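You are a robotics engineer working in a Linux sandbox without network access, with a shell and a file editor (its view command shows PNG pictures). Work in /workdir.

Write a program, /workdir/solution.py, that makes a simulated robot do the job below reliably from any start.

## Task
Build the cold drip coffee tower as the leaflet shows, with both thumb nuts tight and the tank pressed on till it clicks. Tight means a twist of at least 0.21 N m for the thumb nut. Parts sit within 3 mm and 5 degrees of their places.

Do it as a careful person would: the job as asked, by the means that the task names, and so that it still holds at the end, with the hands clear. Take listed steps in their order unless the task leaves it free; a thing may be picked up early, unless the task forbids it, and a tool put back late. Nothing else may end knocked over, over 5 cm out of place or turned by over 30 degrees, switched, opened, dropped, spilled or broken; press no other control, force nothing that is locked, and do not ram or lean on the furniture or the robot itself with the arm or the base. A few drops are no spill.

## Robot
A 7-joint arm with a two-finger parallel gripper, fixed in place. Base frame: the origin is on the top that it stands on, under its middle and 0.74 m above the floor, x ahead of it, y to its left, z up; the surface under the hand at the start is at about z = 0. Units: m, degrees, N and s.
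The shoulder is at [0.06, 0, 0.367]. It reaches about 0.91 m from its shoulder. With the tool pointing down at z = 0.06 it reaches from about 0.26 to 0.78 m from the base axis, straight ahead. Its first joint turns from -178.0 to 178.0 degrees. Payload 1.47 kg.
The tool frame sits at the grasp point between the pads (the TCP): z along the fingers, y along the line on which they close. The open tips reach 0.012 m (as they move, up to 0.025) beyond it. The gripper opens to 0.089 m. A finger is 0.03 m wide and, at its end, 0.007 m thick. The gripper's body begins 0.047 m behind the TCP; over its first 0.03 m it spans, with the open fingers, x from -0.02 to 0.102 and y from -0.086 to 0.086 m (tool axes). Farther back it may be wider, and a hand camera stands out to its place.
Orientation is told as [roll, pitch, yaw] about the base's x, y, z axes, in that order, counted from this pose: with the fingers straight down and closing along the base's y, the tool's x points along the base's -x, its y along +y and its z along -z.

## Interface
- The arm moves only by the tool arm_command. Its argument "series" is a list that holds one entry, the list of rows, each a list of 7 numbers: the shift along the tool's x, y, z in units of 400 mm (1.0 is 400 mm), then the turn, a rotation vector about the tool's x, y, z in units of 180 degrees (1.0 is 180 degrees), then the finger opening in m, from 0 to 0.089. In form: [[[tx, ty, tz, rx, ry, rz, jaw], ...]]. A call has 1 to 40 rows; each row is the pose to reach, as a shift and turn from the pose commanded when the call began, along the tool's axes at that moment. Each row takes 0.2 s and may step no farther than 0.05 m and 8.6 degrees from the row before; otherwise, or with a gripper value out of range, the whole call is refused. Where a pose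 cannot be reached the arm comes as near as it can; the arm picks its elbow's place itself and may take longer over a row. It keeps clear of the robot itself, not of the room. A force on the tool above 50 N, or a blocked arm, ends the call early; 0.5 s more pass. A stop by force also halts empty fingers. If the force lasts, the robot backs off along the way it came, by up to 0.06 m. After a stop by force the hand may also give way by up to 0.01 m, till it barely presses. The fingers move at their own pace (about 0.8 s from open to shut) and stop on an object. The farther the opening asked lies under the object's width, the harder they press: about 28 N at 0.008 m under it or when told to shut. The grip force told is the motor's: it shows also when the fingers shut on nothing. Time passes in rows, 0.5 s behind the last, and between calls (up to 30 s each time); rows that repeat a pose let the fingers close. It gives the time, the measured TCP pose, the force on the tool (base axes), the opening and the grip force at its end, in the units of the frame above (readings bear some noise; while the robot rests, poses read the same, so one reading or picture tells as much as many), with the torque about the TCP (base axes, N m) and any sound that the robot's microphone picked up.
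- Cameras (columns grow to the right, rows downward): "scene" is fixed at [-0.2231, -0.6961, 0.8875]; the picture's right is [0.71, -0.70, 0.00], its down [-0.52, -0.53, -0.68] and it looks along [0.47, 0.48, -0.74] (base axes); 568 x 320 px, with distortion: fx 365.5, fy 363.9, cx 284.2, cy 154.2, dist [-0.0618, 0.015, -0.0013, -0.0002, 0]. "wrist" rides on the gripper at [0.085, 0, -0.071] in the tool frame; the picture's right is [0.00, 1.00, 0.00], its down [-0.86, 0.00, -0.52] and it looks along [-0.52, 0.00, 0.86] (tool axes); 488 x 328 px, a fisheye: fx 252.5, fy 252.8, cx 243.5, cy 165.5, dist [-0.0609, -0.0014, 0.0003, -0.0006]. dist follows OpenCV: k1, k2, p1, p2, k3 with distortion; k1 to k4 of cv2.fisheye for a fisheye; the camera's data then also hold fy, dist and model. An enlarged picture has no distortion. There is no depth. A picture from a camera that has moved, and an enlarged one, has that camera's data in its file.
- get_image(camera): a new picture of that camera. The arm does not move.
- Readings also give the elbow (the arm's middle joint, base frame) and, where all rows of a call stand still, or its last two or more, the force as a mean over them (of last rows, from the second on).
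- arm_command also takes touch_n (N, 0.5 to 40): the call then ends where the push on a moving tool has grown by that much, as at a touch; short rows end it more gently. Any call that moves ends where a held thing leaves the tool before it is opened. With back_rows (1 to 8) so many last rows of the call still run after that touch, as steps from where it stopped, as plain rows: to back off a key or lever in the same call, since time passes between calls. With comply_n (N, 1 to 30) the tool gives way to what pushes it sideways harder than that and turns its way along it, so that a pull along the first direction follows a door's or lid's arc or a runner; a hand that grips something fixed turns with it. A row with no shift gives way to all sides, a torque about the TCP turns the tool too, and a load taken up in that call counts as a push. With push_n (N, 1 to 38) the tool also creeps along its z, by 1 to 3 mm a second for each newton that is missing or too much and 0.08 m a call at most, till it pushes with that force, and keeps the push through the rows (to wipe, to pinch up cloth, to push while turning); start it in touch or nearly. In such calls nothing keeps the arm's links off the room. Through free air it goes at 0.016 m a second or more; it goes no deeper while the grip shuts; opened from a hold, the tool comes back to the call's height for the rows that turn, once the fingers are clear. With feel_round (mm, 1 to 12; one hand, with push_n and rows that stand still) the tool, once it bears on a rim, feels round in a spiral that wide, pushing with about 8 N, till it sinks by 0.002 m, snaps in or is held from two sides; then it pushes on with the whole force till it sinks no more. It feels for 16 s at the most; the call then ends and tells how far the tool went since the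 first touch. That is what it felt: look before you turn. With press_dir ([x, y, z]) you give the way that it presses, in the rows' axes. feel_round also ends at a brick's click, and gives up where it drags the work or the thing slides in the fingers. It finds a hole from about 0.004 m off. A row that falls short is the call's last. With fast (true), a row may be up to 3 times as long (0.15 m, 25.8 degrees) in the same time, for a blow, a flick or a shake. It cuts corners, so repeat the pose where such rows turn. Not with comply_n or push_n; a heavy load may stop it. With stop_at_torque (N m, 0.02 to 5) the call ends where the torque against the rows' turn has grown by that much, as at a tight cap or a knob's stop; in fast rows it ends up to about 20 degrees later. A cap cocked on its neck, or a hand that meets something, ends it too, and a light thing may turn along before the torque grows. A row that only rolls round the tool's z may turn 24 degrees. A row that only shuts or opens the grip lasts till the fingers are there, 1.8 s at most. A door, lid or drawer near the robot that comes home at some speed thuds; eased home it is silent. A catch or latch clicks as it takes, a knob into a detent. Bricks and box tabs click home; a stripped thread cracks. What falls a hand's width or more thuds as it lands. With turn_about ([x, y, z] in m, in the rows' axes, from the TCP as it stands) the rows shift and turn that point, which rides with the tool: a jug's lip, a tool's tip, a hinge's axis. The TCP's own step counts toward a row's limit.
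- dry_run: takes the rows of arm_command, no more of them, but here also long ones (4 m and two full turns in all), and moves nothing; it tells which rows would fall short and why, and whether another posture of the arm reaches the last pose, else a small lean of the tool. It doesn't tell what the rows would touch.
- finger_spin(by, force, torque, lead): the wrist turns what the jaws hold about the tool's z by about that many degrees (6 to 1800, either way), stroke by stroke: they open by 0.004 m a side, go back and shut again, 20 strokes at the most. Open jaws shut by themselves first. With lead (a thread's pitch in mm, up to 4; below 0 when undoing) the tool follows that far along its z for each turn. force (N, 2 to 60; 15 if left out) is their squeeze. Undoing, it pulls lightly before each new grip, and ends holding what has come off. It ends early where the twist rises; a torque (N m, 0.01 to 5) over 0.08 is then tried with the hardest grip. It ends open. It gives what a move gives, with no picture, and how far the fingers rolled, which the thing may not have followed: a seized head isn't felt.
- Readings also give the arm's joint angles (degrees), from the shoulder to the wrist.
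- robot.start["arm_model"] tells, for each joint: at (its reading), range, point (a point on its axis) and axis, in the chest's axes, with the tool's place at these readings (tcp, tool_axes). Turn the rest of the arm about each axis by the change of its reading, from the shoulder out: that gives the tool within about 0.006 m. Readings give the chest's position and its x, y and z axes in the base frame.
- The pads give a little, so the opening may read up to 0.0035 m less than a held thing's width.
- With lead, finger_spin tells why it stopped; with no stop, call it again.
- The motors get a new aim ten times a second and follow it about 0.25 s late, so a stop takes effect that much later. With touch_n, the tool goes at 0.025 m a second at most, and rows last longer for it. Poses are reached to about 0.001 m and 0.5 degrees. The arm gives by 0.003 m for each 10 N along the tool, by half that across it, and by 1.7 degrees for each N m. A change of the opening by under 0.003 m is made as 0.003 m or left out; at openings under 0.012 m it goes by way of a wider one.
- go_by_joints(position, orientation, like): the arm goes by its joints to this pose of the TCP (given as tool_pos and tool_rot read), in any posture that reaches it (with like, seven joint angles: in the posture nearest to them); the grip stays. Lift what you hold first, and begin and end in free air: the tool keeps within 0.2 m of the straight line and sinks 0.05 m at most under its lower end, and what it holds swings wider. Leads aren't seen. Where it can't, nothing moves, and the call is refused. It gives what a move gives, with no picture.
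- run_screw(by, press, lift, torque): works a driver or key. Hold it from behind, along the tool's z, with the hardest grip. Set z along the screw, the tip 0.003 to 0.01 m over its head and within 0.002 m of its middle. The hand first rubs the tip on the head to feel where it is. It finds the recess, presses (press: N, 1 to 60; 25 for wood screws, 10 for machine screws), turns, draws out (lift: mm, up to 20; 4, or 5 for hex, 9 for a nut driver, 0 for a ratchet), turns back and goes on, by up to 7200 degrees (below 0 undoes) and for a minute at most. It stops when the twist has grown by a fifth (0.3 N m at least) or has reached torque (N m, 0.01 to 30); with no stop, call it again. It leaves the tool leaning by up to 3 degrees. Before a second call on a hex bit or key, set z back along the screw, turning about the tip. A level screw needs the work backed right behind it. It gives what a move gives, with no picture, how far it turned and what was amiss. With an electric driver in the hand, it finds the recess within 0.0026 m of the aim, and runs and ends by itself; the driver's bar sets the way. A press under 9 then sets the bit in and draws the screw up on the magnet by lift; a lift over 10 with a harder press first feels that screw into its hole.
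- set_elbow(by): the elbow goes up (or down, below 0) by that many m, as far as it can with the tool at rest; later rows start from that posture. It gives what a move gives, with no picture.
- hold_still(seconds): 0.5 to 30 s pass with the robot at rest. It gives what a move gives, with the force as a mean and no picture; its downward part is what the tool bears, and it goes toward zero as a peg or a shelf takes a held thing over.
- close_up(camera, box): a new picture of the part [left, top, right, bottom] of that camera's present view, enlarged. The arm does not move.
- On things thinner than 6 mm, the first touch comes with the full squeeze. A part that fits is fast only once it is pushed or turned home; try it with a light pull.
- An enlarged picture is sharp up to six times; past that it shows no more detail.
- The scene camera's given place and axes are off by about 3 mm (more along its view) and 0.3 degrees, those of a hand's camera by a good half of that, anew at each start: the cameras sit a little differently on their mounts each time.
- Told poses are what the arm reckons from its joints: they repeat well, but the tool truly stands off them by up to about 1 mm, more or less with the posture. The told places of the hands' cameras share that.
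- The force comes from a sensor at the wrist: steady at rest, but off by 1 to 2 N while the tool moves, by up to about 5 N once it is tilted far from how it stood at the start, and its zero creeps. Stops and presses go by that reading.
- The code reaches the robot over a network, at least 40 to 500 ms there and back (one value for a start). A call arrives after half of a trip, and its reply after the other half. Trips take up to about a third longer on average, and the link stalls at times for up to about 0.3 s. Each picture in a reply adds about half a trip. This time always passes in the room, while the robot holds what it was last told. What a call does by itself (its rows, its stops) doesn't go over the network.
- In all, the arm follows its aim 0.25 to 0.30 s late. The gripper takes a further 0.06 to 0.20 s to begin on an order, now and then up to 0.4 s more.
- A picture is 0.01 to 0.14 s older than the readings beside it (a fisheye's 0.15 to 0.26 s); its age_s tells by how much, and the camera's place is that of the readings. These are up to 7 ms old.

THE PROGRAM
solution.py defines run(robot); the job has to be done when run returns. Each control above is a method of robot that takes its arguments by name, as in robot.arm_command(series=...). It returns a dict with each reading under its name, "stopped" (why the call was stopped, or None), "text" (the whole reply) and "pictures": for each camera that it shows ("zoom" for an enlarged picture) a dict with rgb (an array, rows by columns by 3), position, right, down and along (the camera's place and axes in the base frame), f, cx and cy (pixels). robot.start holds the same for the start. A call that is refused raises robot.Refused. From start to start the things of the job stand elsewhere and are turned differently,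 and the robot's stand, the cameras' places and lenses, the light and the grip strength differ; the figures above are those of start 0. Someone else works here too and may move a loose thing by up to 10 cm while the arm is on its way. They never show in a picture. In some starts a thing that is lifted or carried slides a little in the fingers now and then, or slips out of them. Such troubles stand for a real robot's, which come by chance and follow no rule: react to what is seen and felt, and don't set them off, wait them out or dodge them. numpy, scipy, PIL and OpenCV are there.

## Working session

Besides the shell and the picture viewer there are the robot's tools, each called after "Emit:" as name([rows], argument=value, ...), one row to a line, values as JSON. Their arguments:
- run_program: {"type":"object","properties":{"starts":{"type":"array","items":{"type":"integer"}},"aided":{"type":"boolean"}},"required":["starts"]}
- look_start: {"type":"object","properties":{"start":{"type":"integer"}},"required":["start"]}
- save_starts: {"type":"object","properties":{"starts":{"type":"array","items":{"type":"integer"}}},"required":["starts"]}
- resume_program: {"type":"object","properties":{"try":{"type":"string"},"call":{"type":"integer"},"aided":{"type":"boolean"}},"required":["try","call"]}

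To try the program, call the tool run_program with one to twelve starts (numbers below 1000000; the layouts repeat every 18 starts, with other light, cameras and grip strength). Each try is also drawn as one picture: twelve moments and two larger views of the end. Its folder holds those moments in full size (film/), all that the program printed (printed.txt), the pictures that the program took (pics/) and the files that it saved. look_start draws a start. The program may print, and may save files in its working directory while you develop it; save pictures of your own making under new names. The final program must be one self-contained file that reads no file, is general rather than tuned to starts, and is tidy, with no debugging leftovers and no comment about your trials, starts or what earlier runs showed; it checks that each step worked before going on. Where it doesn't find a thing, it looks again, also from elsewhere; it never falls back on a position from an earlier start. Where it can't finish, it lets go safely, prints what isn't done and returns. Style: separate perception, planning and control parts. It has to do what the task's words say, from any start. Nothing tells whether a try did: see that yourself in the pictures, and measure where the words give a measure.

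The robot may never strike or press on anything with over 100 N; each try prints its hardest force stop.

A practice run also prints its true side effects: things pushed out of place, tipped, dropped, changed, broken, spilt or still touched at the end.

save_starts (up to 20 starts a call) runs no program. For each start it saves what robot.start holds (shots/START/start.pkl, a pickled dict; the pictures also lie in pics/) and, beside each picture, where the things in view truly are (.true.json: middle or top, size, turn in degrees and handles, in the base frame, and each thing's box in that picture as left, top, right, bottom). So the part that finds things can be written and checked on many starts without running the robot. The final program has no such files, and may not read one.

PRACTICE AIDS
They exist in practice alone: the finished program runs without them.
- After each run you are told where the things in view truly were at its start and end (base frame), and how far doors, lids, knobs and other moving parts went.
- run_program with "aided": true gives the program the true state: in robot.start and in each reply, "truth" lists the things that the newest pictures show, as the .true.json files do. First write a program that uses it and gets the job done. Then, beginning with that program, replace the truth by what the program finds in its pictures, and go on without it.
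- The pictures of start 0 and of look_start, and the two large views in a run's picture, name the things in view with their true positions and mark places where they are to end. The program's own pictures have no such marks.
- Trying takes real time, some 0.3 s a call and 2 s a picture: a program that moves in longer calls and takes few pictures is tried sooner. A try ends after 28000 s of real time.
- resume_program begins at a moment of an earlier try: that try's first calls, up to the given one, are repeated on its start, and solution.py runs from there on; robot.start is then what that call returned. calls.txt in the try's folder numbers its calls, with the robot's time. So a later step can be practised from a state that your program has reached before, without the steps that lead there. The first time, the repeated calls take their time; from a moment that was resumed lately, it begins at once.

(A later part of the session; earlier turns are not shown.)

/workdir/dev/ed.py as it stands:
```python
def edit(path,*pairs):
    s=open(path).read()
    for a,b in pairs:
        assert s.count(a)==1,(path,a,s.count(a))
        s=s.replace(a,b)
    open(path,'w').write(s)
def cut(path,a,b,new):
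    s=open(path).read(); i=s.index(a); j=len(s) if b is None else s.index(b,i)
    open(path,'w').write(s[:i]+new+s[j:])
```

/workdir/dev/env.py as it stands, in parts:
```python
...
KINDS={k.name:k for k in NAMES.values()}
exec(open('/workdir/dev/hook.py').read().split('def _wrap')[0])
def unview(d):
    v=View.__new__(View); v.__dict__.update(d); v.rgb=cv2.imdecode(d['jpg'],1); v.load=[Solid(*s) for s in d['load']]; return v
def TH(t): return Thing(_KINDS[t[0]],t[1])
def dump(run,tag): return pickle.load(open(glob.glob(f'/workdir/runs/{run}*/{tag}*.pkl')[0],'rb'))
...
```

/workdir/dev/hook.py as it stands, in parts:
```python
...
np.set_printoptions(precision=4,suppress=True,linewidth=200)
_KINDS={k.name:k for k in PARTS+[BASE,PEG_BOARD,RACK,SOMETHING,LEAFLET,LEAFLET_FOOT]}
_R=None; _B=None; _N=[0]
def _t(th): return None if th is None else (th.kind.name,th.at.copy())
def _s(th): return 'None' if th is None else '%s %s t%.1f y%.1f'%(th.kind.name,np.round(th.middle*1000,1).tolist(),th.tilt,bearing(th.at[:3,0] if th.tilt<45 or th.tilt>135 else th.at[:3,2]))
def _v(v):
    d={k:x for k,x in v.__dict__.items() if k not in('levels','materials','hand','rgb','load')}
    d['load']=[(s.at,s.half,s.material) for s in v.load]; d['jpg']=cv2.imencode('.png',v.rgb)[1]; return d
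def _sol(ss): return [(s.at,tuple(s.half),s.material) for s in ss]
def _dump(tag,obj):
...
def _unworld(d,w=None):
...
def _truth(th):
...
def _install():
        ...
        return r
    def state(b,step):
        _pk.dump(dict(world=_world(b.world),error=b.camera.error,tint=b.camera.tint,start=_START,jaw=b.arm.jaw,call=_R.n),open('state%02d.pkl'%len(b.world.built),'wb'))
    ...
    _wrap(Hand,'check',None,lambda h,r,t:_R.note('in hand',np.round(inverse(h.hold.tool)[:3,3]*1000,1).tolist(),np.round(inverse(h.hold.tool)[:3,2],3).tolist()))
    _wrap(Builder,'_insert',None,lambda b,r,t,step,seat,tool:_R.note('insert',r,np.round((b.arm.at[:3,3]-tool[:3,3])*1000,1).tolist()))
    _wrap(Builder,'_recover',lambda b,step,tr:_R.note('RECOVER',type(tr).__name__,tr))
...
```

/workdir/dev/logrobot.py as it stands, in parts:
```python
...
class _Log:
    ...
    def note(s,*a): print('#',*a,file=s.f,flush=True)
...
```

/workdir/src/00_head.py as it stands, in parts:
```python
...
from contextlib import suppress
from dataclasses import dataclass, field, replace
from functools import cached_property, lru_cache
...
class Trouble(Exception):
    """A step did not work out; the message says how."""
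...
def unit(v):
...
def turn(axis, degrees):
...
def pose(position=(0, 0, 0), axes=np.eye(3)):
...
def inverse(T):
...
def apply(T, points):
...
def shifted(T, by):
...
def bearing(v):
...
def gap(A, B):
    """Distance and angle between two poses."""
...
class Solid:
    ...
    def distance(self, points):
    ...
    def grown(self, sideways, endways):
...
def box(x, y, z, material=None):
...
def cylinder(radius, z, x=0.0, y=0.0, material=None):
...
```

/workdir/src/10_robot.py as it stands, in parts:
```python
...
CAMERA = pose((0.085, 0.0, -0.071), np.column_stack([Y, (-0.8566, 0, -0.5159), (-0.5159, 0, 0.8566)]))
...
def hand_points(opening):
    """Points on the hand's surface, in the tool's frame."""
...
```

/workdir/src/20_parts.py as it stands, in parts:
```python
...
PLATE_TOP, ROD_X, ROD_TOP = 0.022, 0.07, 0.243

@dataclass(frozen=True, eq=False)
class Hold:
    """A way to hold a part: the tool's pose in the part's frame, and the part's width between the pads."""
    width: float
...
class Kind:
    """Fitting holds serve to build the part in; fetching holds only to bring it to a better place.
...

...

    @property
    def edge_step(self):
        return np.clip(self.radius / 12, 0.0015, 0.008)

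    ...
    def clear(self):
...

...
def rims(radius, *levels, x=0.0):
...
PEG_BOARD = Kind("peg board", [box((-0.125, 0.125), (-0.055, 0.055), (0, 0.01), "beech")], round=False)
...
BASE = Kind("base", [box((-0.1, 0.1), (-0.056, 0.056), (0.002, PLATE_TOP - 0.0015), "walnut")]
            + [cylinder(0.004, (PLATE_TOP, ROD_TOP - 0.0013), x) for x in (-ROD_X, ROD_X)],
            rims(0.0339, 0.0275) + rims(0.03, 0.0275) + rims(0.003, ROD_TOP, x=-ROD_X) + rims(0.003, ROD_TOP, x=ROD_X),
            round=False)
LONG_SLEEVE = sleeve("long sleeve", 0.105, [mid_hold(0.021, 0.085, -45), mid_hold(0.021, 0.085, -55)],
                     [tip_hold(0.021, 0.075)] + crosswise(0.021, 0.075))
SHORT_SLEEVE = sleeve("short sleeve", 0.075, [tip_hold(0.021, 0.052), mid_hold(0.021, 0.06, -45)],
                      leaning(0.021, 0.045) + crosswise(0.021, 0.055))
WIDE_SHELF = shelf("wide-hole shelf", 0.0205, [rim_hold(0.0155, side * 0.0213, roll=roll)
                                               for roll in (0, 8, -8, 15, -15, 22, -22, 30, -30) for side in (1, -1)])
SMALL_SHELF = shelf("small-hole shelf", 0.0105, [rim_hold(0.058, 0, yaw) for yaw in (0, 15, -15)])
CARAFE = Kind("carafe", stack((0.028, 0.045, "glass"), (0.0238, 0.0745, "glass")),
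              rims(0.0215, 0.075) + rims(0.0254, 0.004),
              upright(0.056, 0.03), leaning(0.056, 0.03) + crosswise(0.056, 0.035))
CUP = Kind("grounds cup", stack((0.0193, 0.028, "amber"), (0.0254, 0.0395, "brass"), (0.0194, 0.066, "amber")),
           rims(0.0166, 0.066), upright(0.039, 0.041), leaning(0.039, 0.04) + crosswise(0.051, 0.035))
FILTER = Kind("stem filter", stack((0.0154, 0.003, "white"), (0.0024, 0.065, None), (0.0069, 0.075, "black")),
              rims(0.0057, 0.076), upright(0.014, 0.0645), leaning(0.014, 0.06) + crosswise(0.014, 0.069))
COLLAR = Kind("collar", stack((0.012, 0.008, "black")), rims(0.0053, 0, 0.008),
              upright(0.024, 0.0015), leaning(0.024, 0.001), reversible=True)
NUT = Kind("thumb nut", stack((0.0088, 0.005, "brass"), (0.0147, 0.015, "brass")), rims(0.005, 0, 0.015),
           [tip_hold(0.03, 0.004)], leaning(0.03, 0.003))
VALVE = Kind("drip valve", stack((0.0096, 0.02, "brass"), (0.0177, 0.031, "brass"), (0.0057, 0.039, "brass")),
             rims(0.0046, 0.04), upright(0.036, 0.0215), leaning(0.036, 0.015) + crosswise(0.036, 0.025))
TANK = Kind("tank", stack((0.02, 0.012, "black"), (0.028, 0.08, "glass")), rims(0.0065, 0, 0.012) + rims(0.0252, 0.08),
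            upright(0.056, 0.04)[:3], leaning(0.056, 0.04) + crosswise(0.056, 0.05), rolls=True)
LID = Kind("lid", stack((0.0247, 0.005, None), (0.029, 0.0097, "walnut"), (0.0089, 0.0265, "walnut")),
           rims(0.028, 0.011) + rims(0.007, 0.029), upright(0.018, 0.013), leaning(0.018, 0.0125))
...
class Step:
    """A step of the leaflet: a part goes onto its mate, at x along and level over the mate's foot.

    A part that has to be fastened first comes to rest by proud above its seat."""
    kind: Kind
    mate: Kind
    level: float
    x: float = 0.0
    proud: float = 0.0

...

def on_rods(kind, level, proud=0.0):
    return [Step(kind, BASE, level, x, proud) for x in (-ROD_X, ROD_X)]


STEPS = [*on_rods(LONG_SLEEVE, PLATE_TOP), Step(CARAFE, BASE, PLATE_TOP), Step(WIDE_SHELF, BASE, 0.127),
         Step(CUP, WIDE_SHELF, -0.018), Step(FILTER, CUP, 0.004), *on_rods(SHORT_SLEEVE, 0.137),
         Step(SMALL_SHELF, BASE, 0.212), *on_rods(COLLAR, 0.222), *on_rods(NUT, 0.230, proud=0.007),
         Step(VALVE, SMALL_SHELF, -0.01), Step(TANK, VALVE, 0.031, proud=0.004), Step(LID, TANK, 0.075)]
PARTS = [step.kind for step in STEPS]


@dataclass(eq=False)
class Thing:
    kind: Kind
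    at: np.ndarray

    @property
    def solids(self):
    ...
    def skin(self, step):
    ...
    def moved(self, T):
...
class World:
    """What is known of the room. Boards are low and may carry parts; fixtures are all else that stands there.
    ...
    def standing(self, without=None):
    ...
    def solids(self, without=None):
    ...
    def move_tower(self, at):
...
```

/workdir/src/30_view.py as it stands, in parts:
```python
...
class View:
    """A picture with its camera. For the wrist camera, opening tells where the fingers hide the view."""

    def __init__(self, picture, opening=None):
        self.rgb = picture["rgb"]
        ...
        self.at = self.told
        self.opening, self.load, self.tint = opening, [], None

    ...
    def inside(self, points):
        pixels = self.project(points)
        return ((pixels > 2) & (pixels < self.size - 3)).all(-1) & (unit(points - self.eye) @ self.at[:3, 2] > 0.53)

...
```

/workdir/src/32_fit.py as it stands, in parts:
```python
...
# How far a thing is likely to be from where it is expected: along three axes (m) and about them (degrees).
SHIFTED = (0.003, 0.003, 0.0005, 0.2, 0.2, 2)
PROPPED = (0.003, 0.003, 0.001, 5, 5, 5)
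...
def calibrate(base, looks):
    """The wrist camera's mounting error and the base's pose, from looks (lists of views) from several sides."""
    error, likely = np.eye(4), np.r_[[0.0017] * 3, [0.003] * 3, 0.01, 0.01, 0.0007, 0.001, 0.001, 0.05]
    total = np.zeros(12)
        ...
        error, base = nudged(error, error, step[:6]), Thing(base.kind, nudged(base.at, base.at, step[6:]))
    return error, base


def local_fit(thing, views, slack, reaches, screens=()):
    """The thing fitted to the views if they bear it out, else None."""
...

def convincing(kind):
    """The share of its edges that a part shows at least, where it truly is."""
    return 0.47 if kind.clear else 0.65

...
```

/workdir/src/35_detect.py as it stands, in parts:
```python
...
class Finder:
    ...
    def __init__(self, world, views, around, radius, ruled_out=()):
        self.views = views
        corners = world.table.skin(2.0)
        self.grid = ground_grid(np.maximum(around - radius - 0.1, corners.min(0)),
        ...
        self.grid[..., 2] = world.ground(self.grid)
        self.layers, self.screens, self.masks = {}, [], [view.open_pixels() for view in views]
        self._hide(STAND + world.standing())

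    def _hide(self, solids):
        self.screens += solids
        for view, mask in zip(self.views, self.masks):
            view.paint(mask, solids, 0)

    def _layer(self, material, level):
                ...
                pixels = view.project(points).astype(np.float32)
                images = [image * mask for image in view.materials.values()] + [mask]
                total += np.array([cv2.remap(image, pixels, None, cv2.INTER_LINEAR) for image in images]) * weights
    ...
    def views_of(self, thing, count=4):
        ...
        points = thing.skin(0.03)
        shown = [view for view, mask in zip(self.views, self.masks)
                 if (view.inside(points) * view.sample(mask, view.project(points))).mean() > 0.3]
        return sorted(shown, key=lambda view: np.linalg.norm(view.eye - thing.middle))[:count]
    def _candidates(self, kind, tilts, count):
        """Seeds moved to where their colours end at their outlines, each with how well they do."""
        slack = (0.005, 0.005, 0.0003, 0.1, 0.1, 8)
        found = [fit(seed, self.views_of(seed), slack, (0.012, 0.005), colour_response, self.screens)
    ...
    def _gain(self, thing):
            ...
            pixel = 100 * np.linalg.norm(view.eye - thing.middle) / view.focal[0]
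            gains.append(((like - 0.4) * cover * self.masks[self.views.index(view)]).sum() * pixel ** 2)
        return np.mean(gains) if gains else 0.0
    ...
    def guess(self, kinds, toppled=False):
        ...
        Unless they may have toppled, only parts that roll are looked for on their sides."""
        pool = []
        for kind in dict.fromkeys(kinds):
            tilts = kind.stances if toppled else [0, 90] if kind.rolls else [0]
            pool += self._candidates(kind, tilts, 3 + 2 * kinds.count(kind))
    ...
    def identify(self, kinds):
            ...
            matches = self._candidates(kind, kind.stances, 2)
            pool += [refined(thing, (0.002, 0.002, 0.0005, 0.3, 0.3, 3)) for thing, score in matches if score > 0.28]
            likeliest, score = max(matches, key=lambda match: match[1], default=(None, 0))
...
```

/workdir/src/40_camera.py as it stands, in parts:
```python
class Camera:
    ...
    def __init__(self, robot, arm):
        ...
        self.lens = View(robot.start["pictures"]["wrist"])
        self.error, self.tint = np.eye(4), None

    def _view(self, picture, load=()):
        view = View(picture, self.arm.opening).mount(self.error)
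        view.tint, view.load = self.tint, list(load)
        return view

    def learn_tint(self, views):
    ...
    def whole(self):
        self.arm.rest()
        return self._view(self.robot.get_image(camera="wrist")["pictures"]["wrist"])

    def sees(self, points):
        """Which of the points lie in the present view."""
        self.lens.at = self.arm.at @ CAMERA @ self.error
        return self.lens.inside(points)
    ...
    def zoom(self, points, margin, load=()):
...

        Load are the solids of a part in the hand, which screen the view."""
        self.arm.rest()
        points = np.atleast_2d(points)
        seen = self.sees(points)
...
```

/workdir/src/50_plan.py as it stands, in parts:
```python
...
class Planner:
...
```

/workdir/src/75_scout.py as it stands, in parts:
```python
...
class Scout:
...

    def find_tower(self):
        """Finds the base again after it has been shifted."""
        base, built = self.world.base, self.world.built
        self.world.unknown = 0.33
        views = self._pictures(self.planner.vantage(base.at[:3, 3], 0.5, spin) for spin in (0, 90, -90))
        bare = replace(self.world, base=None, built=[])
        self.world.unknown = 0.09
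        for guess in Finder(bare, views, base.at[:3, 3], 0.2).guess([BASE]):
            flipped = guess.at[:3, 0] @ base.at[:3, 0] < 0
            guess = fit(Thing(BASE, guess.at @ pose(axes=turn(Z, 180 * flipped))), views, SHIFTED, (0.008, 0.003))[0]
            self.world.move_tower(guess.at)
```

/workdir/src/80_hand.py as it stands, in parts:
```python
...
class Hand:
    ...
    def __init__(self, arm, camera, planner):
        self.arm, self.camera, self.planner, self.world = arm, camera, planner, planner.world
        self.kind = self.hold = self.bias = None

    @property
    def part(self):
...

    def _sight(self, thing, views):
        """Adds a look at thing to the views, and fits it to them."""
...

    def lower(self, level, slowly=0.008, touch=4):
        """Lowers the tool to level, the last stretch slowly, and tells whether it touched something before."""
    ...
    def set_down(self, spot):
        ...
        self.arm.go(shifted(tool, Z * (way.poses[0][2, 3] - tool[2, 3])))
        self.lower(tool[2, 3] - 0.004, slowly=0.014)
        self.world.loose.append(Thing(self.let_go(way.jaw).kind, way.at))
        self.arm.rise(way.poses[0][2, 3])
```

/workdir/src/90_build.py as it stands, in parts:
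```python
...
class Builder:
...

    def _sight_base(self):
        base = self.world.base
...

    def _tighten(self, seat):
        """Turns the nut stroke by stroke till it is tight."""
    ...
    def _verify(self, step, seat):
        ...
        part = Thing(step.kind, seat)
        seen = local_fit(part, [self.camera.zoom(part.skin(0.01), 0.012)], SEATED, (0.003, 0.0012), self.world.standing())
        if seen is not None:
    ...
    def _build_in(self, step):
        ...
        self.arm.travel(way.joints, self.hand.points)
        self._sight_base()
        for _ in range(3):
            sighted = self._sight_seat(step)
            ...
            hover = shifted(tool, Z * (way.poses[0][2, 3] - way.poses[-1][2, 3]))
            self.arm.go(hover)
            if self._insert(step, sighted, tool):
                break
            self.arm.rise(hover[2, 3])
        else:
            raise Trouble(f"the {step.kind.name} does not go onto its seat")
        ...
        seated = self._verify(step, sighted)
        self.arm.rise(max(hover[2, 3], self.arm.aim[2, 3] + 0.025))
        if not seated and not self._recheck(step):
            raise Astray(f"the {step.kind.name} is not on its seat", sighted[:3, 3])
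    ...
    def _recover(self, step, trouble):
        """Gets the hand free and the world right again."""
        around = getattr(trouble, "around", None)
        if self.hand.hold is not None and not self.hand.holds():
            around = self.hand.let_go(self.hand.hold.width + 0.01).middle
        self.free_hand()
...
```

View /workdir/dev/v.png

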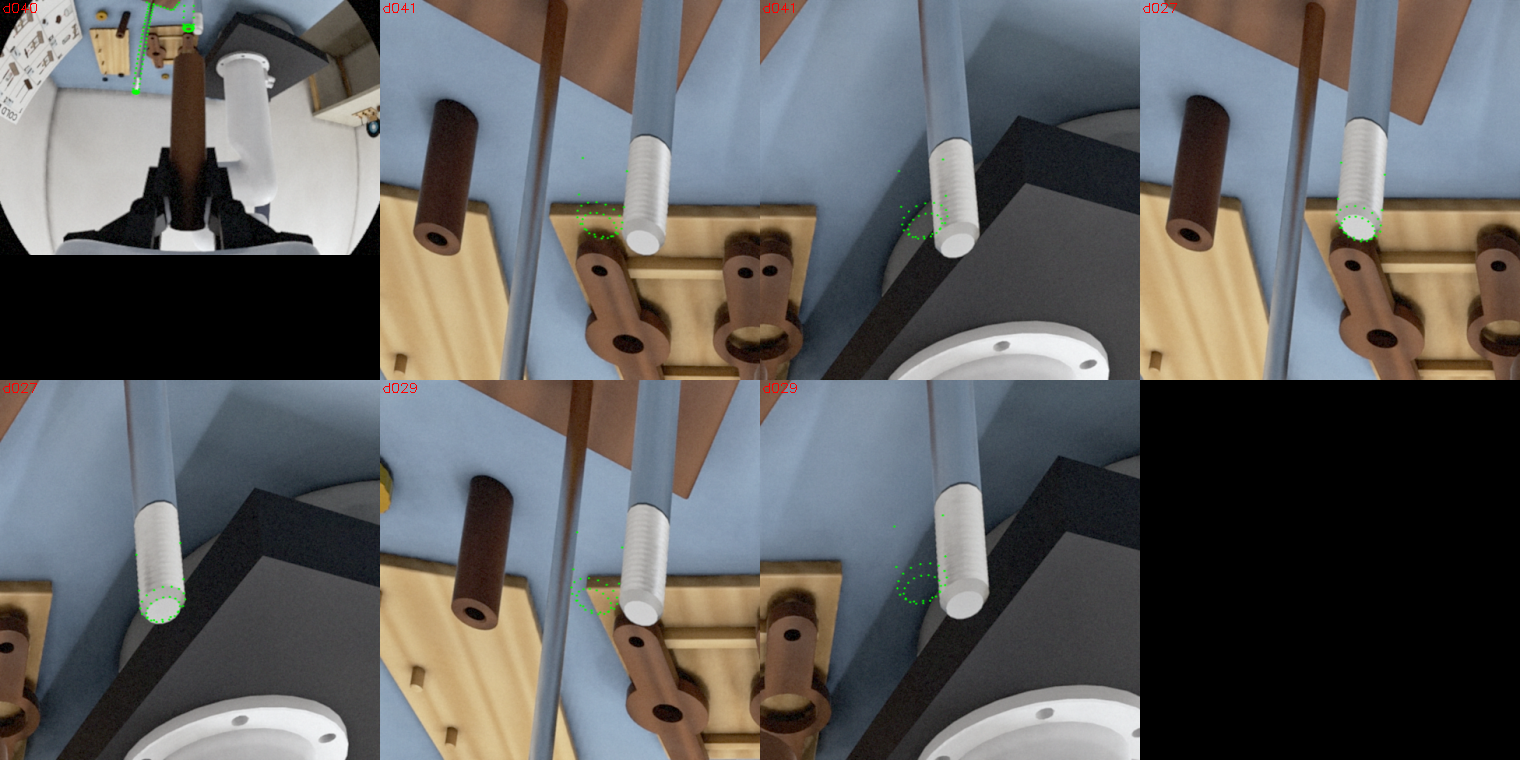

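```bash
cd /workdir && export OMP_NUM_THREADS=1 OPENBLAS_NUM_THREADS=1 && python3 - <<'E'
import sys; sys.path.insert(0,'/workdir/dev')
from ed import *
P='/workdir/src/20_parts.py'
edit(P,('''LONG_SLEEVE = ''','''ROD = Kind("rod", [cylinder(0.004, (0.17, 0.2215)), cylinder(0.004, (0.2215, ROD_TOP - 0.0013), material="white")],
           rims(0.003, ROD_TOP))
RODS = Kind("rods", *([s.moved(pose(X * x)) for x in (-ROD_X, ROD_X) for s in group] for group in (ROD.solids, ROD.marks)),
            round=False)
LONG_SLEEVE = '''),
('return np.clip(self.radius / 12, 0.0015, 0.008)','return np.clip(max(max(s.half[:-1]) for s in self.solids) / 12, 0.0012, 0.008)'))
P='/workdir/src/32_fit.py'
cut(P,'SHIFTED = ','\n\n@dataclass','''SHIFTED = (0.003, 0.003, 0.0007, 0, 0, 2.5)
PROPPED = (0.003, 0.003, 0.001, 5, 5, 5)
GRIPPED = (0.001, 0.001, 0.0002, 0, 0, 1.5)
HELD = (0.0008, 0.0008, 0.0008, 0, 0, 0)
SLID = (0.005, 0.0002, 0.005, 0, 5, 0)
SEATED = (0.0012, 0.0012, 0.0008, 0, 0, 0.6)
''')
cut(P,'def local_fit(','def convincing','''def colour_share(thing, views, screens=()):
    """How well the colours of thing end at its outline (0 to 1)."""
    shares = [np.zeros(1)]
    for view in views:
        edges = visible_edges(thing, view, screens)
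        if len(edges.points) > 5:
            response, used = colour_response(view, edges, np.linspace(-0.001, 0.001, 5))
            shares.append(response[used, 2])
    return np.concatenate(shares).mean()


def local_fit(thing, views, slack, screens=(), frame=None):
    """The thing fitted to the views, and how well they bear it out; None and 0 if they don't.

    It is tried where it is expected, and where edges or colours farther off draw it."""
    views, reach = [view for view in views if view is not None], 3.5 * max(slack[:3])
    starts = [thing] + [fit(thing, views, slack, (reach, reach / 2.5), respond, screens, frame)[0]
                        for respond in (edge_response, colour_response) if reach > 0.004]
    fine = np.minimum(slack, (0.0012, 0.0012, 0.0012, 2, 2, 2))
    fits = [fit(start, views, fine, (0.0025, 0.001), edge_response, screens, frame)[0] for start in starts]
    shares = [evidence(seen, views, screens)[0] for seen in fits]
    worths = [(share + 0.5 * colour_share(seen, views, screens)) * (share > convincing(thing.kind) - 0.05)
              for seen, share in zip(fits, shares)]
    return (fits[int(np.argmax(worths))], max(worths)) if max(worths) > 0 else (None, 0.0)


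''')
edit(P,('return 0.47 if kind.clear else 0.65','return 0.47 if kind.clear else 0.7'))
E
cat > /tmp/t.py <<'E'
exec(open('/workdir/dev/env.py').read())
import time
for tag in 'd027 d029 d031 d041 d043 d045'.split():
    d=dump('015',tag); vs=[unview(v) for v in d['views']]; b=TH(d['thing']); b.at=pose(b.at[:3,3]*(1,1,0),turn(Z,bearing(b.at[:3,0])))
    r=Thing(ROD,b.at@pose(X*-ROD_X)); t0=time.time(); scr=[box((-2,2),(-2,2),(-1,0.172))]
    f,w=local_fit(r,vs,SHIFTED,scr); print(tag,_s(f),'%.2f'%w,f and ('%.2f %.2f'%(evidence(f,vs,scr)[0],colour_share(f,vs,scr))),'prior %.2f %.2f'%(evidence(r,vs,scr)[0],colour_share(r,vs,scr)),'%.1fs'%(time.time()-t0))
for tag in 'd024 d025 d028 d030 d032 d034 d042 d044'.split():
    d=dump('015',tag); vs=[unview(v) for v in d['views']]; ref=dump('015','d023' if tag<'d035' else 'd037'); T=TH(ref['fit']); T.at=pose(T.at[:3,3],turn(Z,bearing(T.at[:3,0])))
    part=Thing(T.kind,d['tool']@inverse(ref['tool'])@T.at); out=[]
    for sl,fr in ((HELD,None),(SLID,d['tool'])):
        f,w=local_fit(part,vs,sl,frame=fr); out.append('None' if f is None else '%s %.1fdeg w%.2f'%(np.round((f.at[:3,3]-part.at[:3,3])@d['tool'][:3,:3]*1000,1),gap(f.at,part.at)[1],w))
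    print(tag,*out,sep=' | ')
E
python3 /tmp/t.py
```

```text
d027 rod [253.1, -226.9, 121.6] t0.0 y75.8 1.40 0.90 0.98 prior 0.71 0.88 0.2s
d029 rod [246.2, -227.7, 121.5] t0.0 y75.8 1.42 0.93 0.98 prior 0.46 0.03 0.3s
d031 rod [246.3, -227.5, 121.6] t0.0 y75.8 1.39 0.90 0.98 prior 0.49 0.04 0.2s
d041 rod [246.4, -228.2, 121.6] t0.0 y75.1 1.38 0.89 0.98 prior 0.54 0.03 0.3s
d043 rod [243.5, -227.4, 121.6] t0.0 y75.1 1.41 0.92 0.98 prior 0.53 0.01 0.3s
d045 rod [243.7, -227.5, 121.7] t0.0 y75.1 1.40 0.91 0.98 prior 0.59 0.00 0.3s
d024 | [-0.   0.1  0. ] 0.0deg w1.38 | [-0.   0.   0.1] 0.1deg w1.38
d025 | [-0.3  0.4  0. ] 0.0deg w1.28 | [-0.4  0.3  0.1] 0.0deg w1.29
d028 | [ 0.1 -0.3 -0. ] 0.0deg w1.32 | [ 0.3 -0.3 -0.3] 0.4deg w1.32
d030 | [ 0.3 -0.1 -0.6] 0.0deg w1.31 | [ 0.5 -0.1 -1.1] 0.7deg w1.31
d032 | [-1.   0.1 -0. ] 0.0deg w1.06 | [-8.9 -0.2  1.5] 4.4deg w1.26
d034 | None | [-11.3   0.1   1.6] 4.8deg w1.36
d042 | [ 0.  -0.7 -0.4] 0.0deg w1.30 | [-0.1 -0.6 -0.1] 0.5deg w1.31
d044 | [-0.4 -0.7 -0.3] 0.0deg w1.28 | [-0.6 -0.7  4.3] 2.1deg w1.29
```

```bash
cd /workdir && export OMP_NUM_THREADS=1 OPENBLAS_NUM_THREADS=1 && head -c 420 runs/015_start23/pics/$(ls runs/015_start23/pics | grep zoom.json | head -1); python3 - <<'E'
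import sys; sys.path.insert(0,'/workdir/dev')
from ed import *
P='/workdir/src/20_parts.py'
edit(P,('''    A part that has to be fastened first comes to rest by proud above its seat."""''','''    It meets the mate depth above its seat. A part that has to be fastened first comes to rest proud of its seat."""'''),
('''    level: float
    x: float''','''    level: float
    depth: float
    x: float'''),
('Step(kind, BASE, level, x, proud)','Step(kind, BASE, level, ROD_TOP - level, x, proud)'))
cut(P,'STEPS = ','PARTS = ','''STEPS = [*on_rods(LONG_SLEEVE, PLATE_TOP),
         Step(CARAFE, BASE, PLATE_TOP, 0.006),
         Step(WIDE_SHELF, BASE, 0.127, ROD_TOP - 0.127),
         Step(CUP, WIDE_SHELF, -0.018, 0.028),
         Step(FILTER, CUP, 0.004, 0.062),
         *on_rods(SHORT_SLEEVE, 0.137),
         Step(SMALL_SHELF, BASE, 0.212, ROD_TOP - 0.212),
         *on_rods(COLLAR, 0.222),
         *on_rods(NUT, 0.230, proud=0.007),
         Step(VALVE, SMALL_SHELF, -0.01, 0.02),
         Step(TANK, VALVE, 0.031, 0.009, proud=0.003),
         Step(LID, TANK, 0.075, 0.005)]
''')
P='/workdir/src/30_view.py'
edit(P,('self.opening, self.load, self.tint = opening, [], None','self.opening, self.load, self.tint, self.free = opening, [], None, None'),
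('''        return ((pixels > 2) & (pixels < self.size - 3)).all(-1) & (unit(points - self.eye) @ self.at[:3, 2] > 0.53)''',
'''        inside = ((pixels > 2) & (pixels < self.size - 3)).all(-1) & (unit(points - self.eye) @ self.at[:3, 2] > 0.53)
        return inside if self.free is None or not pixels.size else inside & (self.sample(self.free, pixels) > 0.5)'''),
('''opening tells where the fingers hide the view."""''','''opening tells where the fingers hide the view.

    Load are the solids of a part in the hand. Free, if set, marks the pixels that known things don't account for."""'''))
P='/workdir/src/35_detect.py'
edit(P,('        self.views = views\n','        self.views = [copy(view) for view in views]\n'),
('''        self.layers, self.screens, self.masks = {}, [], [view.open_pixels() for view in views]
''','''        self.layers, self.screens = {}, []
        for view in self.views:
            view.free = view.open_pixels()
'''),
('''        for view, mask in zip(self.views, self.masks):
            view.paint(mask, solids, 0)''','''        for view in self.views:
            view.paint(view.free, [s.grown(0.001, 0.001) for s in solids if s.material != "glass"], 0)
            view.paint(view.unseen, solids, 0)'''.replace('''[s.grown(0.001, 0.001) for s in solids if s.material != "glass"], 0)
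            view.paint(view.unseen, solids, 0)''','[s.grown(0.001, 0.001) for s in solids], 0)')),
('''            for view, mask in zip(self.views, self.masks):
                weights''','''            for view in self.views:
                weights'''),
('[image * mask for image in view.materials.values()] + [mask]','[image * view.free for image in view.materials.values()] + [view.free]'),
('''        shown = [view for view, mask in zip(self.views, self.masks)
                 if (view.inside(points) * view.sample(mask, view.project(points))).mean() > 0.3]''','''        shown = [view for view in self.views if view.inside(points).mean() > 0.3]'''),
('self.masks[self.views.index(view)]','view.free'),
('''        pool = []
        for kind in dict.fromkeys(kinds):
            tilts =''','''        pool = []
        for kind in dict.fromkeys(kinds if self.views else []):
            tilts ='''),
('(0.002, 0.002, 0.0005, 0.3, 0.3, 3)','(0.002, 0.002, 0.0005, 0, 0, 3)'),('slack = (0.005, 0.005, 0.0003, 0.1, 0.1, 8)','slack = (0.005, 0.005, 0.0003, 0, 0, 8)'))
edit('/workdir/src/00_head.py',('from dataclasses','from copy import copy\nfrom dataclasses'))
edit('/workdir/src/32_fit.py',('0.01, 0.01, 0.0007, 0.001, 0.001, 0.05]','0.01, 0.01, 0.0007, 0.001, 0.001, 0.05]'),
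('    return error, base\n','    return error, Thing(base.kind, pose(base.at[:3, 3], turn(Z, bearing(base.at[:3, 0]))))\n'))
P='/workdir/src/40_camera.py'
edit(P,('''        self.error, self.tint = np.eye(4), None
''','''        self.mount, self.error, self.tint = inverse(arm.at) @ self.lens.told, np.eye(4), None
'''),('''        view.tint, view.load = self.tint, list(load)
''','''        view.tint, view.load = self.tint, list(load)
        self.arm.at = view.told @ inverse(self.mount)
'''),('self.arm.at @ CAMERA @ self.error','self.arm.at @ self.mount @ self.error'),
('''

        Load are the solids of a part in the hand, which screen the view."""''','"""'))
P='/workdir/src/75_scout.py'
cut(P,'    def find_tower',None,'''    def find_tower(self):
        """Finds the base again after it has been shifted."""
        base, unknown = self.world.base, self.world.unknown
        self.world.unknown = World.unknown
        views = self._pictures(self.planner.vantage(base.at[:3, 3], 0.52, spin) for spin in (0, 90, -90))
        self.world.unknown = unknown
        for guess in Finder(replace(self.world, base=None, built=[]), views, base.at[:3, 3], 0.2).guess([BASE]):
            guess.at = guess.at @ pose(axes=turn(Z, 180 * (guess.at[:3, 0] @ base.at[:3, 0] < 0)))
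            self.world.move_tower(fit(guess, views, SHIFTED, (0.008, 0.003))[0].at)
''')
P='/workdir/src/80_hand.py'
cut(P,'        self.kind = self.hold = self.bias = None','\n    @property','''        self.kind = self.hold = self.bias = None
        self.way_out, self.free_level = [], 0.0
''')
cut(P,'    def _sight(self','    def lower(','''    def _sight(self, move, views):
        """Adds a look at the part to the views, and gives the way's poses for where the part shows in them."""
        thing, way = move.thing, move.pick
        view = self._look(thing)
        if view is not None:
            views.append(view)
            propped = min(abs(thing.tilt - tilt) for tilt in (0, 90, 180)) > 5
            seen, _ = local_fit(Thing(thing.kind, way.at), views, PROPPED if propped else SHIFTED, self.world.standing(thing))
            if seen is None:
                raise Astray(f"the {thing.kind.name} is not where it was", thing.middle)
            thing.at = seen.at
        poses = [(thing.at if views else way.at) @ inverse(way.at) @ T for T in way.poses]
        if gap(poses[-1], way.poses[-1])[0] > np.clip(way.room - 0.001, 0.002, 0.008):
            raise Trouble(f"the {thing.kind.name} stands aside from where it was expected")
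        return poses

    def _feel_to(self, target, thing, step):
        if self.arm.line(target, step, touch_n=5) and gap(self.arm.at, target)[0] > 0.003:
            raise Astray(f"the hand met something on its way to the {thing.kind.name}", thing.middle)

    def _approach(self, move):
        """Goes down the way to the part, by sight."""
        views = []
        self.arm.set_jaw(move.pick.jaw)
        self.arm.travel(move.pick.joints, hand_points(move.pick.jaw)[::3])
        poses = self._sight(move, views)
        self.way_out = poses[-2::-1]
        for target in poses[1:-1]:
            self._feel_to(target, move.thing, 0.04)
        poses = self._sight(move, views)
        if gap(self.arm.aim, poses[-2])[0] > 0.0015:
            self.arm.go(poses[-2])
        self._feel_to(poses[-1], move.thing, 0.003)
        self.way_out = poses[-2::-1]

    def take(self, move):
        """Takes the part and lifts it clear."""
        thing, width = move.thing, move.hold.width
        self._approach(move)
        self.arm.set_jaw(width - 0.012)
        self.arm.rest()
        if not -0.006 < self.arm.opening - width < 0.005:
            self.arm.set_jaw(move.pick.jaw)
            raise Astray(f"the fingers did not close on the {thing.kind.name}", thing.middle)
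        self.world.loose.remove(thing)
        view, across = self._look(thing), self.arm.at[:3, 1] * (1, 1, 0)
        centred = Thing(thing.kind, shifted(thing.at, across * (across @ (self.arm.at - thing.at @ move.hold.tool)[:3, 3])))
        gripped = local_fit(centred, [view], GRIPPED, self.world.standing())[0] or centred
        self.kind, self.hold = thing.kind, Hold(width, inverse(gripped.at) @ self.arm.at)
        self.bias = inverse((local_fit(gripped, [view], HELD, self.world.standing())[0] or gripped).at) @ gripped.at
        self.withdraw()
        self.check()

    def withdraw(self):
        """Goes back up into free air, the way it came."""
        for target in self.way_out:
            if target[2, 3] > self.arm.at[2, 3] + 0.002:
                self.arm.go(target)
        self.arm.rise(self.free_level)
        self.way_out, self.free_level = [], 0.0

    def holds(self):
        return self.hold is not None and self.arm.opening > self.hold.width - 0.007

    def check(self):
        """Looks how the part sits in the fingers by now."""
        view = self._look(self.part)
        if not self.holds():
            raise Trouble(f"the {self.kind.name} slipped out of the fingers")
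        held, firm = local_fit(self.part, [view], HELD)
        slid, loose = local_fit(self.part, [view], SLID, frame=self.arm.at)
        seen = slid if loose > firm + 0.06 else held
        if seen is not None and gap(seen.at @ self.bias, self.part.at)[0] > 0.0006:
            self.hold = Hold(self.hold.width, inverse(seen.at @ self.bias) @ self.arm.at)

''')
edit(P,('def lower(self, level, slowly=0.008, touch=4):','def lower(self, level, slowly, touch=4):'),
('''        self.lower(tool[2, 3] - 0.004, slowly=0.014)''','''        self.free_level = way.poses[0][2, 3]
        self.lower(tool[2, 3] - 0.006, slowly=0.016)'''),
('''        self.arm.rise(way.poses[0][2, 3])''','''        self.withdraw()'''))
P='/workdir/src/90_build.py'
cut(P,'    def _sight_base','    def _tighten','''    def _side_looks(self, spots):
        """Enlarged pictures of each spot (a point and a margin) from both sides of the present pose, past the held part."""
        hover, views = self.arm.aim, [[] for _ in spots]
        aside = unit(hover[:3, 1] * (1, 1, 0)) * 0.04
        for look in [T for T in (shifted(hover, aside), shifted(hover, -aside))
                     if self.planner.can_shift(self.arm.joints, T, self.hand.points)] or [hover]:
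            self.arm.go(look)
            for taken, (point, margin) in zip(views, spots):
                taken.append(self.camera.zoom(point, margin, self.hand.part.solids))
        return views

    def _follow(self, thing, seen):
        """Moves the tower over the table as far as one of its parts is seen to have moved."""
        at = seen.at @ inverse(thing.at) @ self.world.base.at
        self.world.move_tower(shifted(at, Z * (self.world.base.at - at)[2, 3]))

    def _sight_seat(self, step):
        """The step's seat, as the camera shows it from here."""
        base, mate = self.world.base, self.world.mate(step)
        mouth = apply(step.seat(mate), Z * step.depth)
        spots = [(apply(base.at, (x, 0, ROD_TOP - 0.008)), 0.024) for x in (-ROD_X, ROD_X)] if mate is base else [(mouth, 0.04)]
        views = sum(self._side_looks(spots), [])
        model, floor = (Thing(RODS, base.at), 0.172) if mate is base else (mate, mouth[2] - 0.03)
        screens = [box((-2, 2), (-2, 2), (-1, floor))] + [s for thing in self.world.built if thing is not mate for s in thing.solids]
        seen, _ = local_fit(model, views, SHIFTED, screens)
        if seen is None:
            raise TowerShifted(f"the {mate.kind.name} is not where it was")
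        self._follow(model, seen)
        seat = step.seat(Thing(mate.kind, seen.at))
        if step.x:
            rod = Thing(ROD, seen.at @ pose(X * step.x))
            seat = shifted(seat, (local_fit(rod, views, SEATED, screens)[0] or rod).middle - rod.middle)
        return seat

    def _insert(self, step, tool):
        """Lowers the part till it rests on its seat, where the tool is at the pose tool, and tells whether it got there."""
        rest, mouth = tool[2, 3] + step.proud, tool[2, 3] + step.depth

        def arrived():
            return self.arm.at[2, 3] < rest + 0.0025 or not self.hand.holds()

        first = mouth - 0.005 if mouth > rest + 0.012 else rest - 0.004
        if self.hand.lower(first, slowly=mouth + 0.006 - first) and not arrived():
            self.arm.push_down(8, feel_round=3)
        if not arrived() and self.arm.at[2, 3] < mouth - 0.003:
            self.hand.lower(rest - 0.004, slowly=0.012, touch=10)
        return arrived()

''')
edit(P,('''local_fit(part, [self.camera.zoom(part.skin(0.01), 0.012)], SEATED, (0.003, 0.0012), self.world.standing())''','''local_fit(part, [self.camera.zoom(part.skin(0.01), 0.012)], SEATED, self.world.standing())'''),
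('        seen = local_fit(part,','        seen, _ = local_fit(part,'),
('        self._sight_base()\n',''),
('''            self.arm.go(hover)
            if self._insert(step, sighted, tool):
                break
            self.arm.rise(hover[2, 3])''','''            self.arm.go(hover)
            self.hand.free_level = hover[2, 3]
            if self._insert(step, tool):
                break
            self.hand.withdraw()'''),
('        self.arm.rise(max(hover[2, 3], self.arm.aim[2, 3] + 0.025))\n','        self.hand.withdraw()\n'),
('''        self.arm.rest()
        above_tower = self.world.base is not None and self.world.base.solids[0].distance(self.arm.at[:3, 3] * (1, 1, 0)) < 0.03
        self.arm.rise(0.4 if above_tower else 0.17)
''','''        self.hand.withdraw()
'''),
('''        around = getattr(trouble, "around", None)
''','''        around = getattr(trouble, "around", None)
        self.arm.rest()
'''))
P='/workdir/dev/hook.py'
cut(P,'    def local_fit(thing','    def state(','''    def local_fit(thing,views,slack,screens=(),frame=None):
        vs=[v for v in views if v is not None]; r,w=lf(thing,views,slack,screens,frame)
        f=r or thing; ev=evidence(f,vs,screens)
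        import sys; who=sys._getframe(1).f_code.co_name
        tag=_dump(who.strip('_'),dict(thing=_t(thing),fit=_t(f),views=[_v(v) for v in vs],slack=slack,frame=frame,screens=_sol(screens),tool=_B.arm.at))
        _R.note(tag,who,'w%.2f'%w if r else 'REJECT','ev%.2f len%.2f'%ev,'d',np.round((f.middle-thing.middle)*1000,1).tolist(),'%.1fdeg'%gap(f.at,thing.at)[1],_s(f),_truth(f))
        return r,w
''')
edit(P,('b,r,t,step,seat,tool:','b,r,t,step,tool:'),("not in('levels','materials','hand','rgb','load')}","not in('levels','materials','hand','rgb','load')}; d['free']=None"),('[BASE,PEG_BOARD,','[BASE,ROD,RODS,PEG_BOARD,'))
edit('/workdir/dev/env.py',("v.__dict__.update(d);","v.free=None; v.__dict__.update(d);"))
E
cat > /tmp/t.py <<'E'
exec(open('/workdir/dev/env.py').read())
for tag in 'd004 d005 d007 d016 d020'.split():
    d=dump('015',tag); vs=[unview(v) for v in d['views']]; w,a,r=d['args']
    print(tag,[_s(x)+' ev%.2f'%evidence(x,vs)[0] for x in Finder(_unworld(w),vs,a,r).identify(list(dict.fromkeys(PARTS)))])
E
python3 /tmp/t.py; dev/build.sh
```

```text
{"position": [0.2274, -0.0848, 0.3802], "right": [0.8566, 0.516, -0.0031], "down": [0.4431, -0.7325, 0.5168], "along": [0.2644, -0.4441, -0.8561], "f": 1296.5, "cx": 604.6, "cy": -85.1, "age_s": 0.223}d004 ['lid [259.3, -571.8, 13.8] t0.0 y-0.0 ev0.91']
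d005 ['tank [320.6, -461.3, 28.2] t90.0 y-18.5 ev0.64']
d007 ['carafe [420.7, -272.9, 37.4] t0.0 y-0.0 ev0.58']
d016 ['wide-hole shelf [170.3, 91.7, 24.5] t0.0 y105.1 ev0.95']
d020 ['lid [259.4, -571.8, 13.8] t0.0 y0.0 ev0.91']
```

Emit:
run_program(starts=[23,28,30], aided=true)

```text
start 23: the program ran to its end; ended at 394 s after 265 calls; force stops 0; side effects: drip lower is still touched; picture: runs/016_start23/film.png
truly, at the start (base frame, m): drip tower base middle [0.27, -0.159, 0.122], turned -104.0 degrees; long sleeve middle [0.419, 0.279, 0.063], turned -88.0 degrees; short sleeve middle [0.347, -0.007, 0.038], turned -119.0 degrees; rod collar middle [0.433, 0.355, 0.004], turned -101.0 degrees; long sleeve middle [0.422, 0.209, 0.063], turned -88.0 degrees; short sleeve middle [0.626, 0.169, 0.038], turned 79.0 degrees; rod collar middle [0.363, 0.292, 0.014], turned -48.0 degrees; wide hole shelf middle [0.17, 0.092, 0.025], turned -75.0 degrees; small hole shelf middle [0.255, 0.115, 0.025], turned -75.0 degrees; small carafe middle [0.42, -0.273, 0.037], turned -174.0 degrees; grounds cup middle [0.09, -0.247, 0.033], turned 4.0 degrees; stem filter middle [0.061, -0.419, 0.038], turned -17.0 degrees; drip valve middle [0.319, -0.35, 0.02], turned -82.0 degrees; tank lid middle [0.259, -0.572, 0.015], turned -156.0 degrees; thumb nut middle [0.407, -0.007, 0.008], turned -65.0 degrees; thumb nut middle [0.203, 0.279, 0.008], turned -171.0 degrees
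truly, at the end (base frame, m): drip tower base middle [0.27, -0.159, 0.122], turned -104.0 degrees; long sleeve middle [0.287, -0.091, 0.075], turned -157.0 degrees; short sleeve middle [0.347, -0.007, 0.038], turned -119.0 degrees; rod collar middle [0.433, 0.355, 0.004], turned -101.0 degrees; long sleeve middle [0.254, -0.227, 0.075], turned -132.0 degrees; short sleeve middle [0.626, 0.169, 0.038], turned 79.0 degrees; rod collar middle [0.363, 0.292, 0.014], turned -49.0 degrees; wide hole shelf middle [0.271, -0.159, 0.285], turned -104.0 degrees; small hole shelf middle [0.255, 0.115, 0.025], turned -75.0 degrees; small carafe middle [0.27, -0.16, 0.059], turned 142.0 degrees; grounds cup middle [0.09, -0.247, 0.033], turned 4.0 degrees; stem filter middle [0.061, -0.419, 0.038], turned -17.0 degrees; drip valve middle [0.319, -0.35, 0.02], turned -82.0 degrees; tank lid middle [0.259, -0.572, 0.015], turned -156.0 degrees; thumb nut middle [0.407, -0.007, 0.008], turned -65.0 degrees; thumb nut middle [0.203, 0.279, 0.008], turned -171.0 degrees
Trying again: the wide-hole shelf does not go onto its seat.
Trying again: there is no place to set the wide-hole shelf down.
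Trying again: there is no place to set the wide-hole shelf down.
Trying again: there is no place to set the wide-hole shelf down.
Trying again: there is no place to set the wide-hole shelf down.
Trying again: there is no place to set the wide-hole shelf down.
Trying again: there is no place to set the wide-hole shelf down.
Trying again: there is no place to set the wide-hole shelf down.
Trying again: there is no place to set the wide-hole shelf down.
Trying again: there is no place to set the wide-hole shelf down.
Stopped: the wide-hole shelf could not be built in. Not built in: wide-hole shelf, grounds cup, stem filter, short sleeve, short sleeve, small-hole shelf, collar, collar, thumb nut, thumb nut, drip valve, tank, lid.

start 28: the program ran to its end; ended at 2606 s after 1362 calls; force stops 0; side effects: none; picture: runs/016_start28/film.png
truly, at the start (base frame, m): drip tower base middle [0.242, 0.223, 0.122], turned -78.0 degrees; long sleeve middle [0.433, 0.617, 0.063], turned -90.0 degrees; short sleeve middle [0.354, 0.547, 0.048], turned -139.0 degrees; rod collar middle [0.323, 0.439, 0.004], turned -25.0 degrees; long sleeve middle [0.433, 0.547, 0.063], turned -90.0 degrees; short sleeve middle [0.496, 0.469, 0.038], turned -57.0 degrees; rod collar middle [0.37, 0.326, 0.004], turned 79.0 degrees; wide hole shelf middle [0.147, 0.501, 0.025], turned -112.0 degrees; small hole shelf middle [0.229, 0.468, 0.025], turned -112.0 degrees; small carafe middle [0.379, 0.017, 0.037], turned -156.0 degrees; grounds cup middle [0.34, -0.176, 0.033], turned -131.0 degrees; stem filter middle [0.258, 0.016, 0.038], turned -82.0 degrees; drip valve middle [0.394, 0.093, 0.02], turned 113.0 degrees; tank lid middle [0.135, -0.158, 0.015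], turned -42.0 degrees; thumb nut middle [0.486, 0.694, 0.008], turned -85.0 degrees; thumb nut middle [0.535, 0.519, 0.008], turned -90.0 degrees
truly, at the end (base frame, m): drip tower base middle [0.241, 0.221, 0.122], turned -77.0 degrees; long sleeve middle [0.225, 0.289, 0.074], turned -2.0 degrees; short sleeve middle [0.225, 0.289, 0.174], turned -114.0 degrees; rod collar middle [0.226, 0.289, 0.226], turned 19.0 degrees; long sleeve middle [0.256, 0.153, 0.074], turned -8.0 degrees; short sleeve middle [0.256, 0.153, 0.174], turned -99.0 degrees; rod collar middle [0.256, 0.153, 0.226], turned 35.0 degrees; wide hole shelf middle [0.241, 0.221, 0.132], turned 103.0 degrees; small hole shelf middle [0.241, 0.221, 0.217], turned -77.0 degrees; small carafe middle [0.241, 0.221, 0.059], turned -52.0 degrees; grounds cup middle [0.242, 0.221, 0.142], turned -27.0 degrees; stem filter middle [0.243, 0.222, 0.151], turned -9.0 degrees; drip valve middle [0.371, 0.021, 0.02], turned 122.0 degrees; thumb nut middle [0.225, 0.289, 0.237], turned 2.0 degrees; thumb nut middle [0.256, 0.153, 0.237], turned -138.0 degrees; water tank middle [0.371, 0.021, 0.071], turned 19.0 degrees
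Trying again: the hand met something on its way to the tank.
Trying again: the tank does not click.
Trying again: the tank stands aside from where it was expected.
Trying again: the tank is not where it was.
Trying again: the tank is not to be found.
Trying again: the tank is not to be found.
Trying again: the tank stands aside from where it was expected.
Trying again: the tank is not where it was.
Stopped: the tank could not be built in. Not built in: tank, lid.

start 30: the program ran to its end; ended at 394 s after 271 calls; force stops 0; side effects: drip lower is still touched; picture: runs/016_start30/film.png
truly, at the start (base frame, m): drip tower base middle [0.315, -0.185, 0.122], turned -92.0 degrees; long sleeve middle [0.42, 0.205, 0.063], turned -87.0 degrees; short sleeve middle [0.405, -0.08, 0.038], turned -121.0 degrees; long sleeve middle [0.424, 0.135, 0.063], turned -87.0 degrees; short sleeve middle [0.446, -0.254, 0.038], turned -28.0 degrees; wide hole shelf middle [0.171, 0.061, 0.025], turned -75.0 degrees; small hole shelf middle [0.256, 0.083, 0.025], turned -75.0 degrees; small carafe middle [0.394, -0.522, 0.037], turned -83.0 degrees; grounds cup middle [0.009, -0.279, 0.033], turned 122.0 degrees; stem filter middle [0.199, -0.333, 0.038], turned -171.0 degrees; drip valve middle [0.19, -0.605, 0.02], turned -171.0 degrees; tank lid middle [0.394, -0.633, 0.015], turned 108.0 degrees; thumb nut middle [0.396, 0.274, 0.008], turned -160.0 degrees; thumb nut middle [0.493, 0.193, 0.008], turned -127.0 degrees; water tank middle [0.271, -0.427, 0.028], turned -108.0 degrees; leaflet middle [0.584, -0.208, 0.133], turned -90.0 degrees
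truly, at the end (base frame, m): drip tower base middle [0.315, -0.186, 0.122], turned -92.0 degrees; long sleeve middle [0.316, -0.116, 0.075], turned -113.0 degrees; short sleeve middle [0.405, -0.08, 0.038], turned -121.0 degrees; long sleeve middle [0.313, -0.256, 0.075], turned -148.0 degrees; short sleeve middle [0.446, -0.254, 0.038], turned -28.0 degrees; wide hole shelf middle [0.315, -0.186, 0.286], turned -91.0 degrees; small hole shelf middle [0.256, 0.083, 0.025], turned -75.0 degrees; small carafe middle [0.315, -0.187, 0.059], turned -86.0 degrees; grounds cup middle [0.009, -0.279, 0.033], turned 122.0 degrees; stem filter middle [0.199, -0.333, 0.038], turned -171.0 degrees; drip valve middle [0.19, -0.605, 0.02], turned -171.0 degrees; tank lid middle [0.394, -0.633, 0.015], turned 108.0 degrees; thumb nut middle [0.396, 0.274, 0.008], turned -160.0 degrees; thumb nut middle [0.493, 0.193, 0.008], turned -127.0 degrees; water tank middle [0.271, -0.427, 0.028], turned -108.0 degrees; leaflet middle [0.584, -0.208, 0.133], turned -90.0 degrees
Trying again: the wide-hole shelf does not go onto its seat.
Trying again: there is no place to set the wide-hole shelf down.
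Trying again: there is no place to set the wide-hole shelf down.
Trying again: there is no place to set the wide-hole shelf down.
Trying again: there is no place to set the wide-hole shelf down.
Trying again: there is no place to set the wide-hole shelf down.
Trying again: there is no place to set the wide-hole shelf down.
Trying again: there is no place to set the wide-hole shelf down.
Trying again: there is no place to set the wide-hole shelf down.
Trying again: there is no place to set the wide-hole shelf down.
Stopped: the wide-hole shelf could not be built in. Not built in: wide-hole shelf, grounds cup, stem filter, short sleeve, short sleeve, small-hole shelf, collar, collar, thumb nut, thumb nut, drip valve, tank, lid.
```

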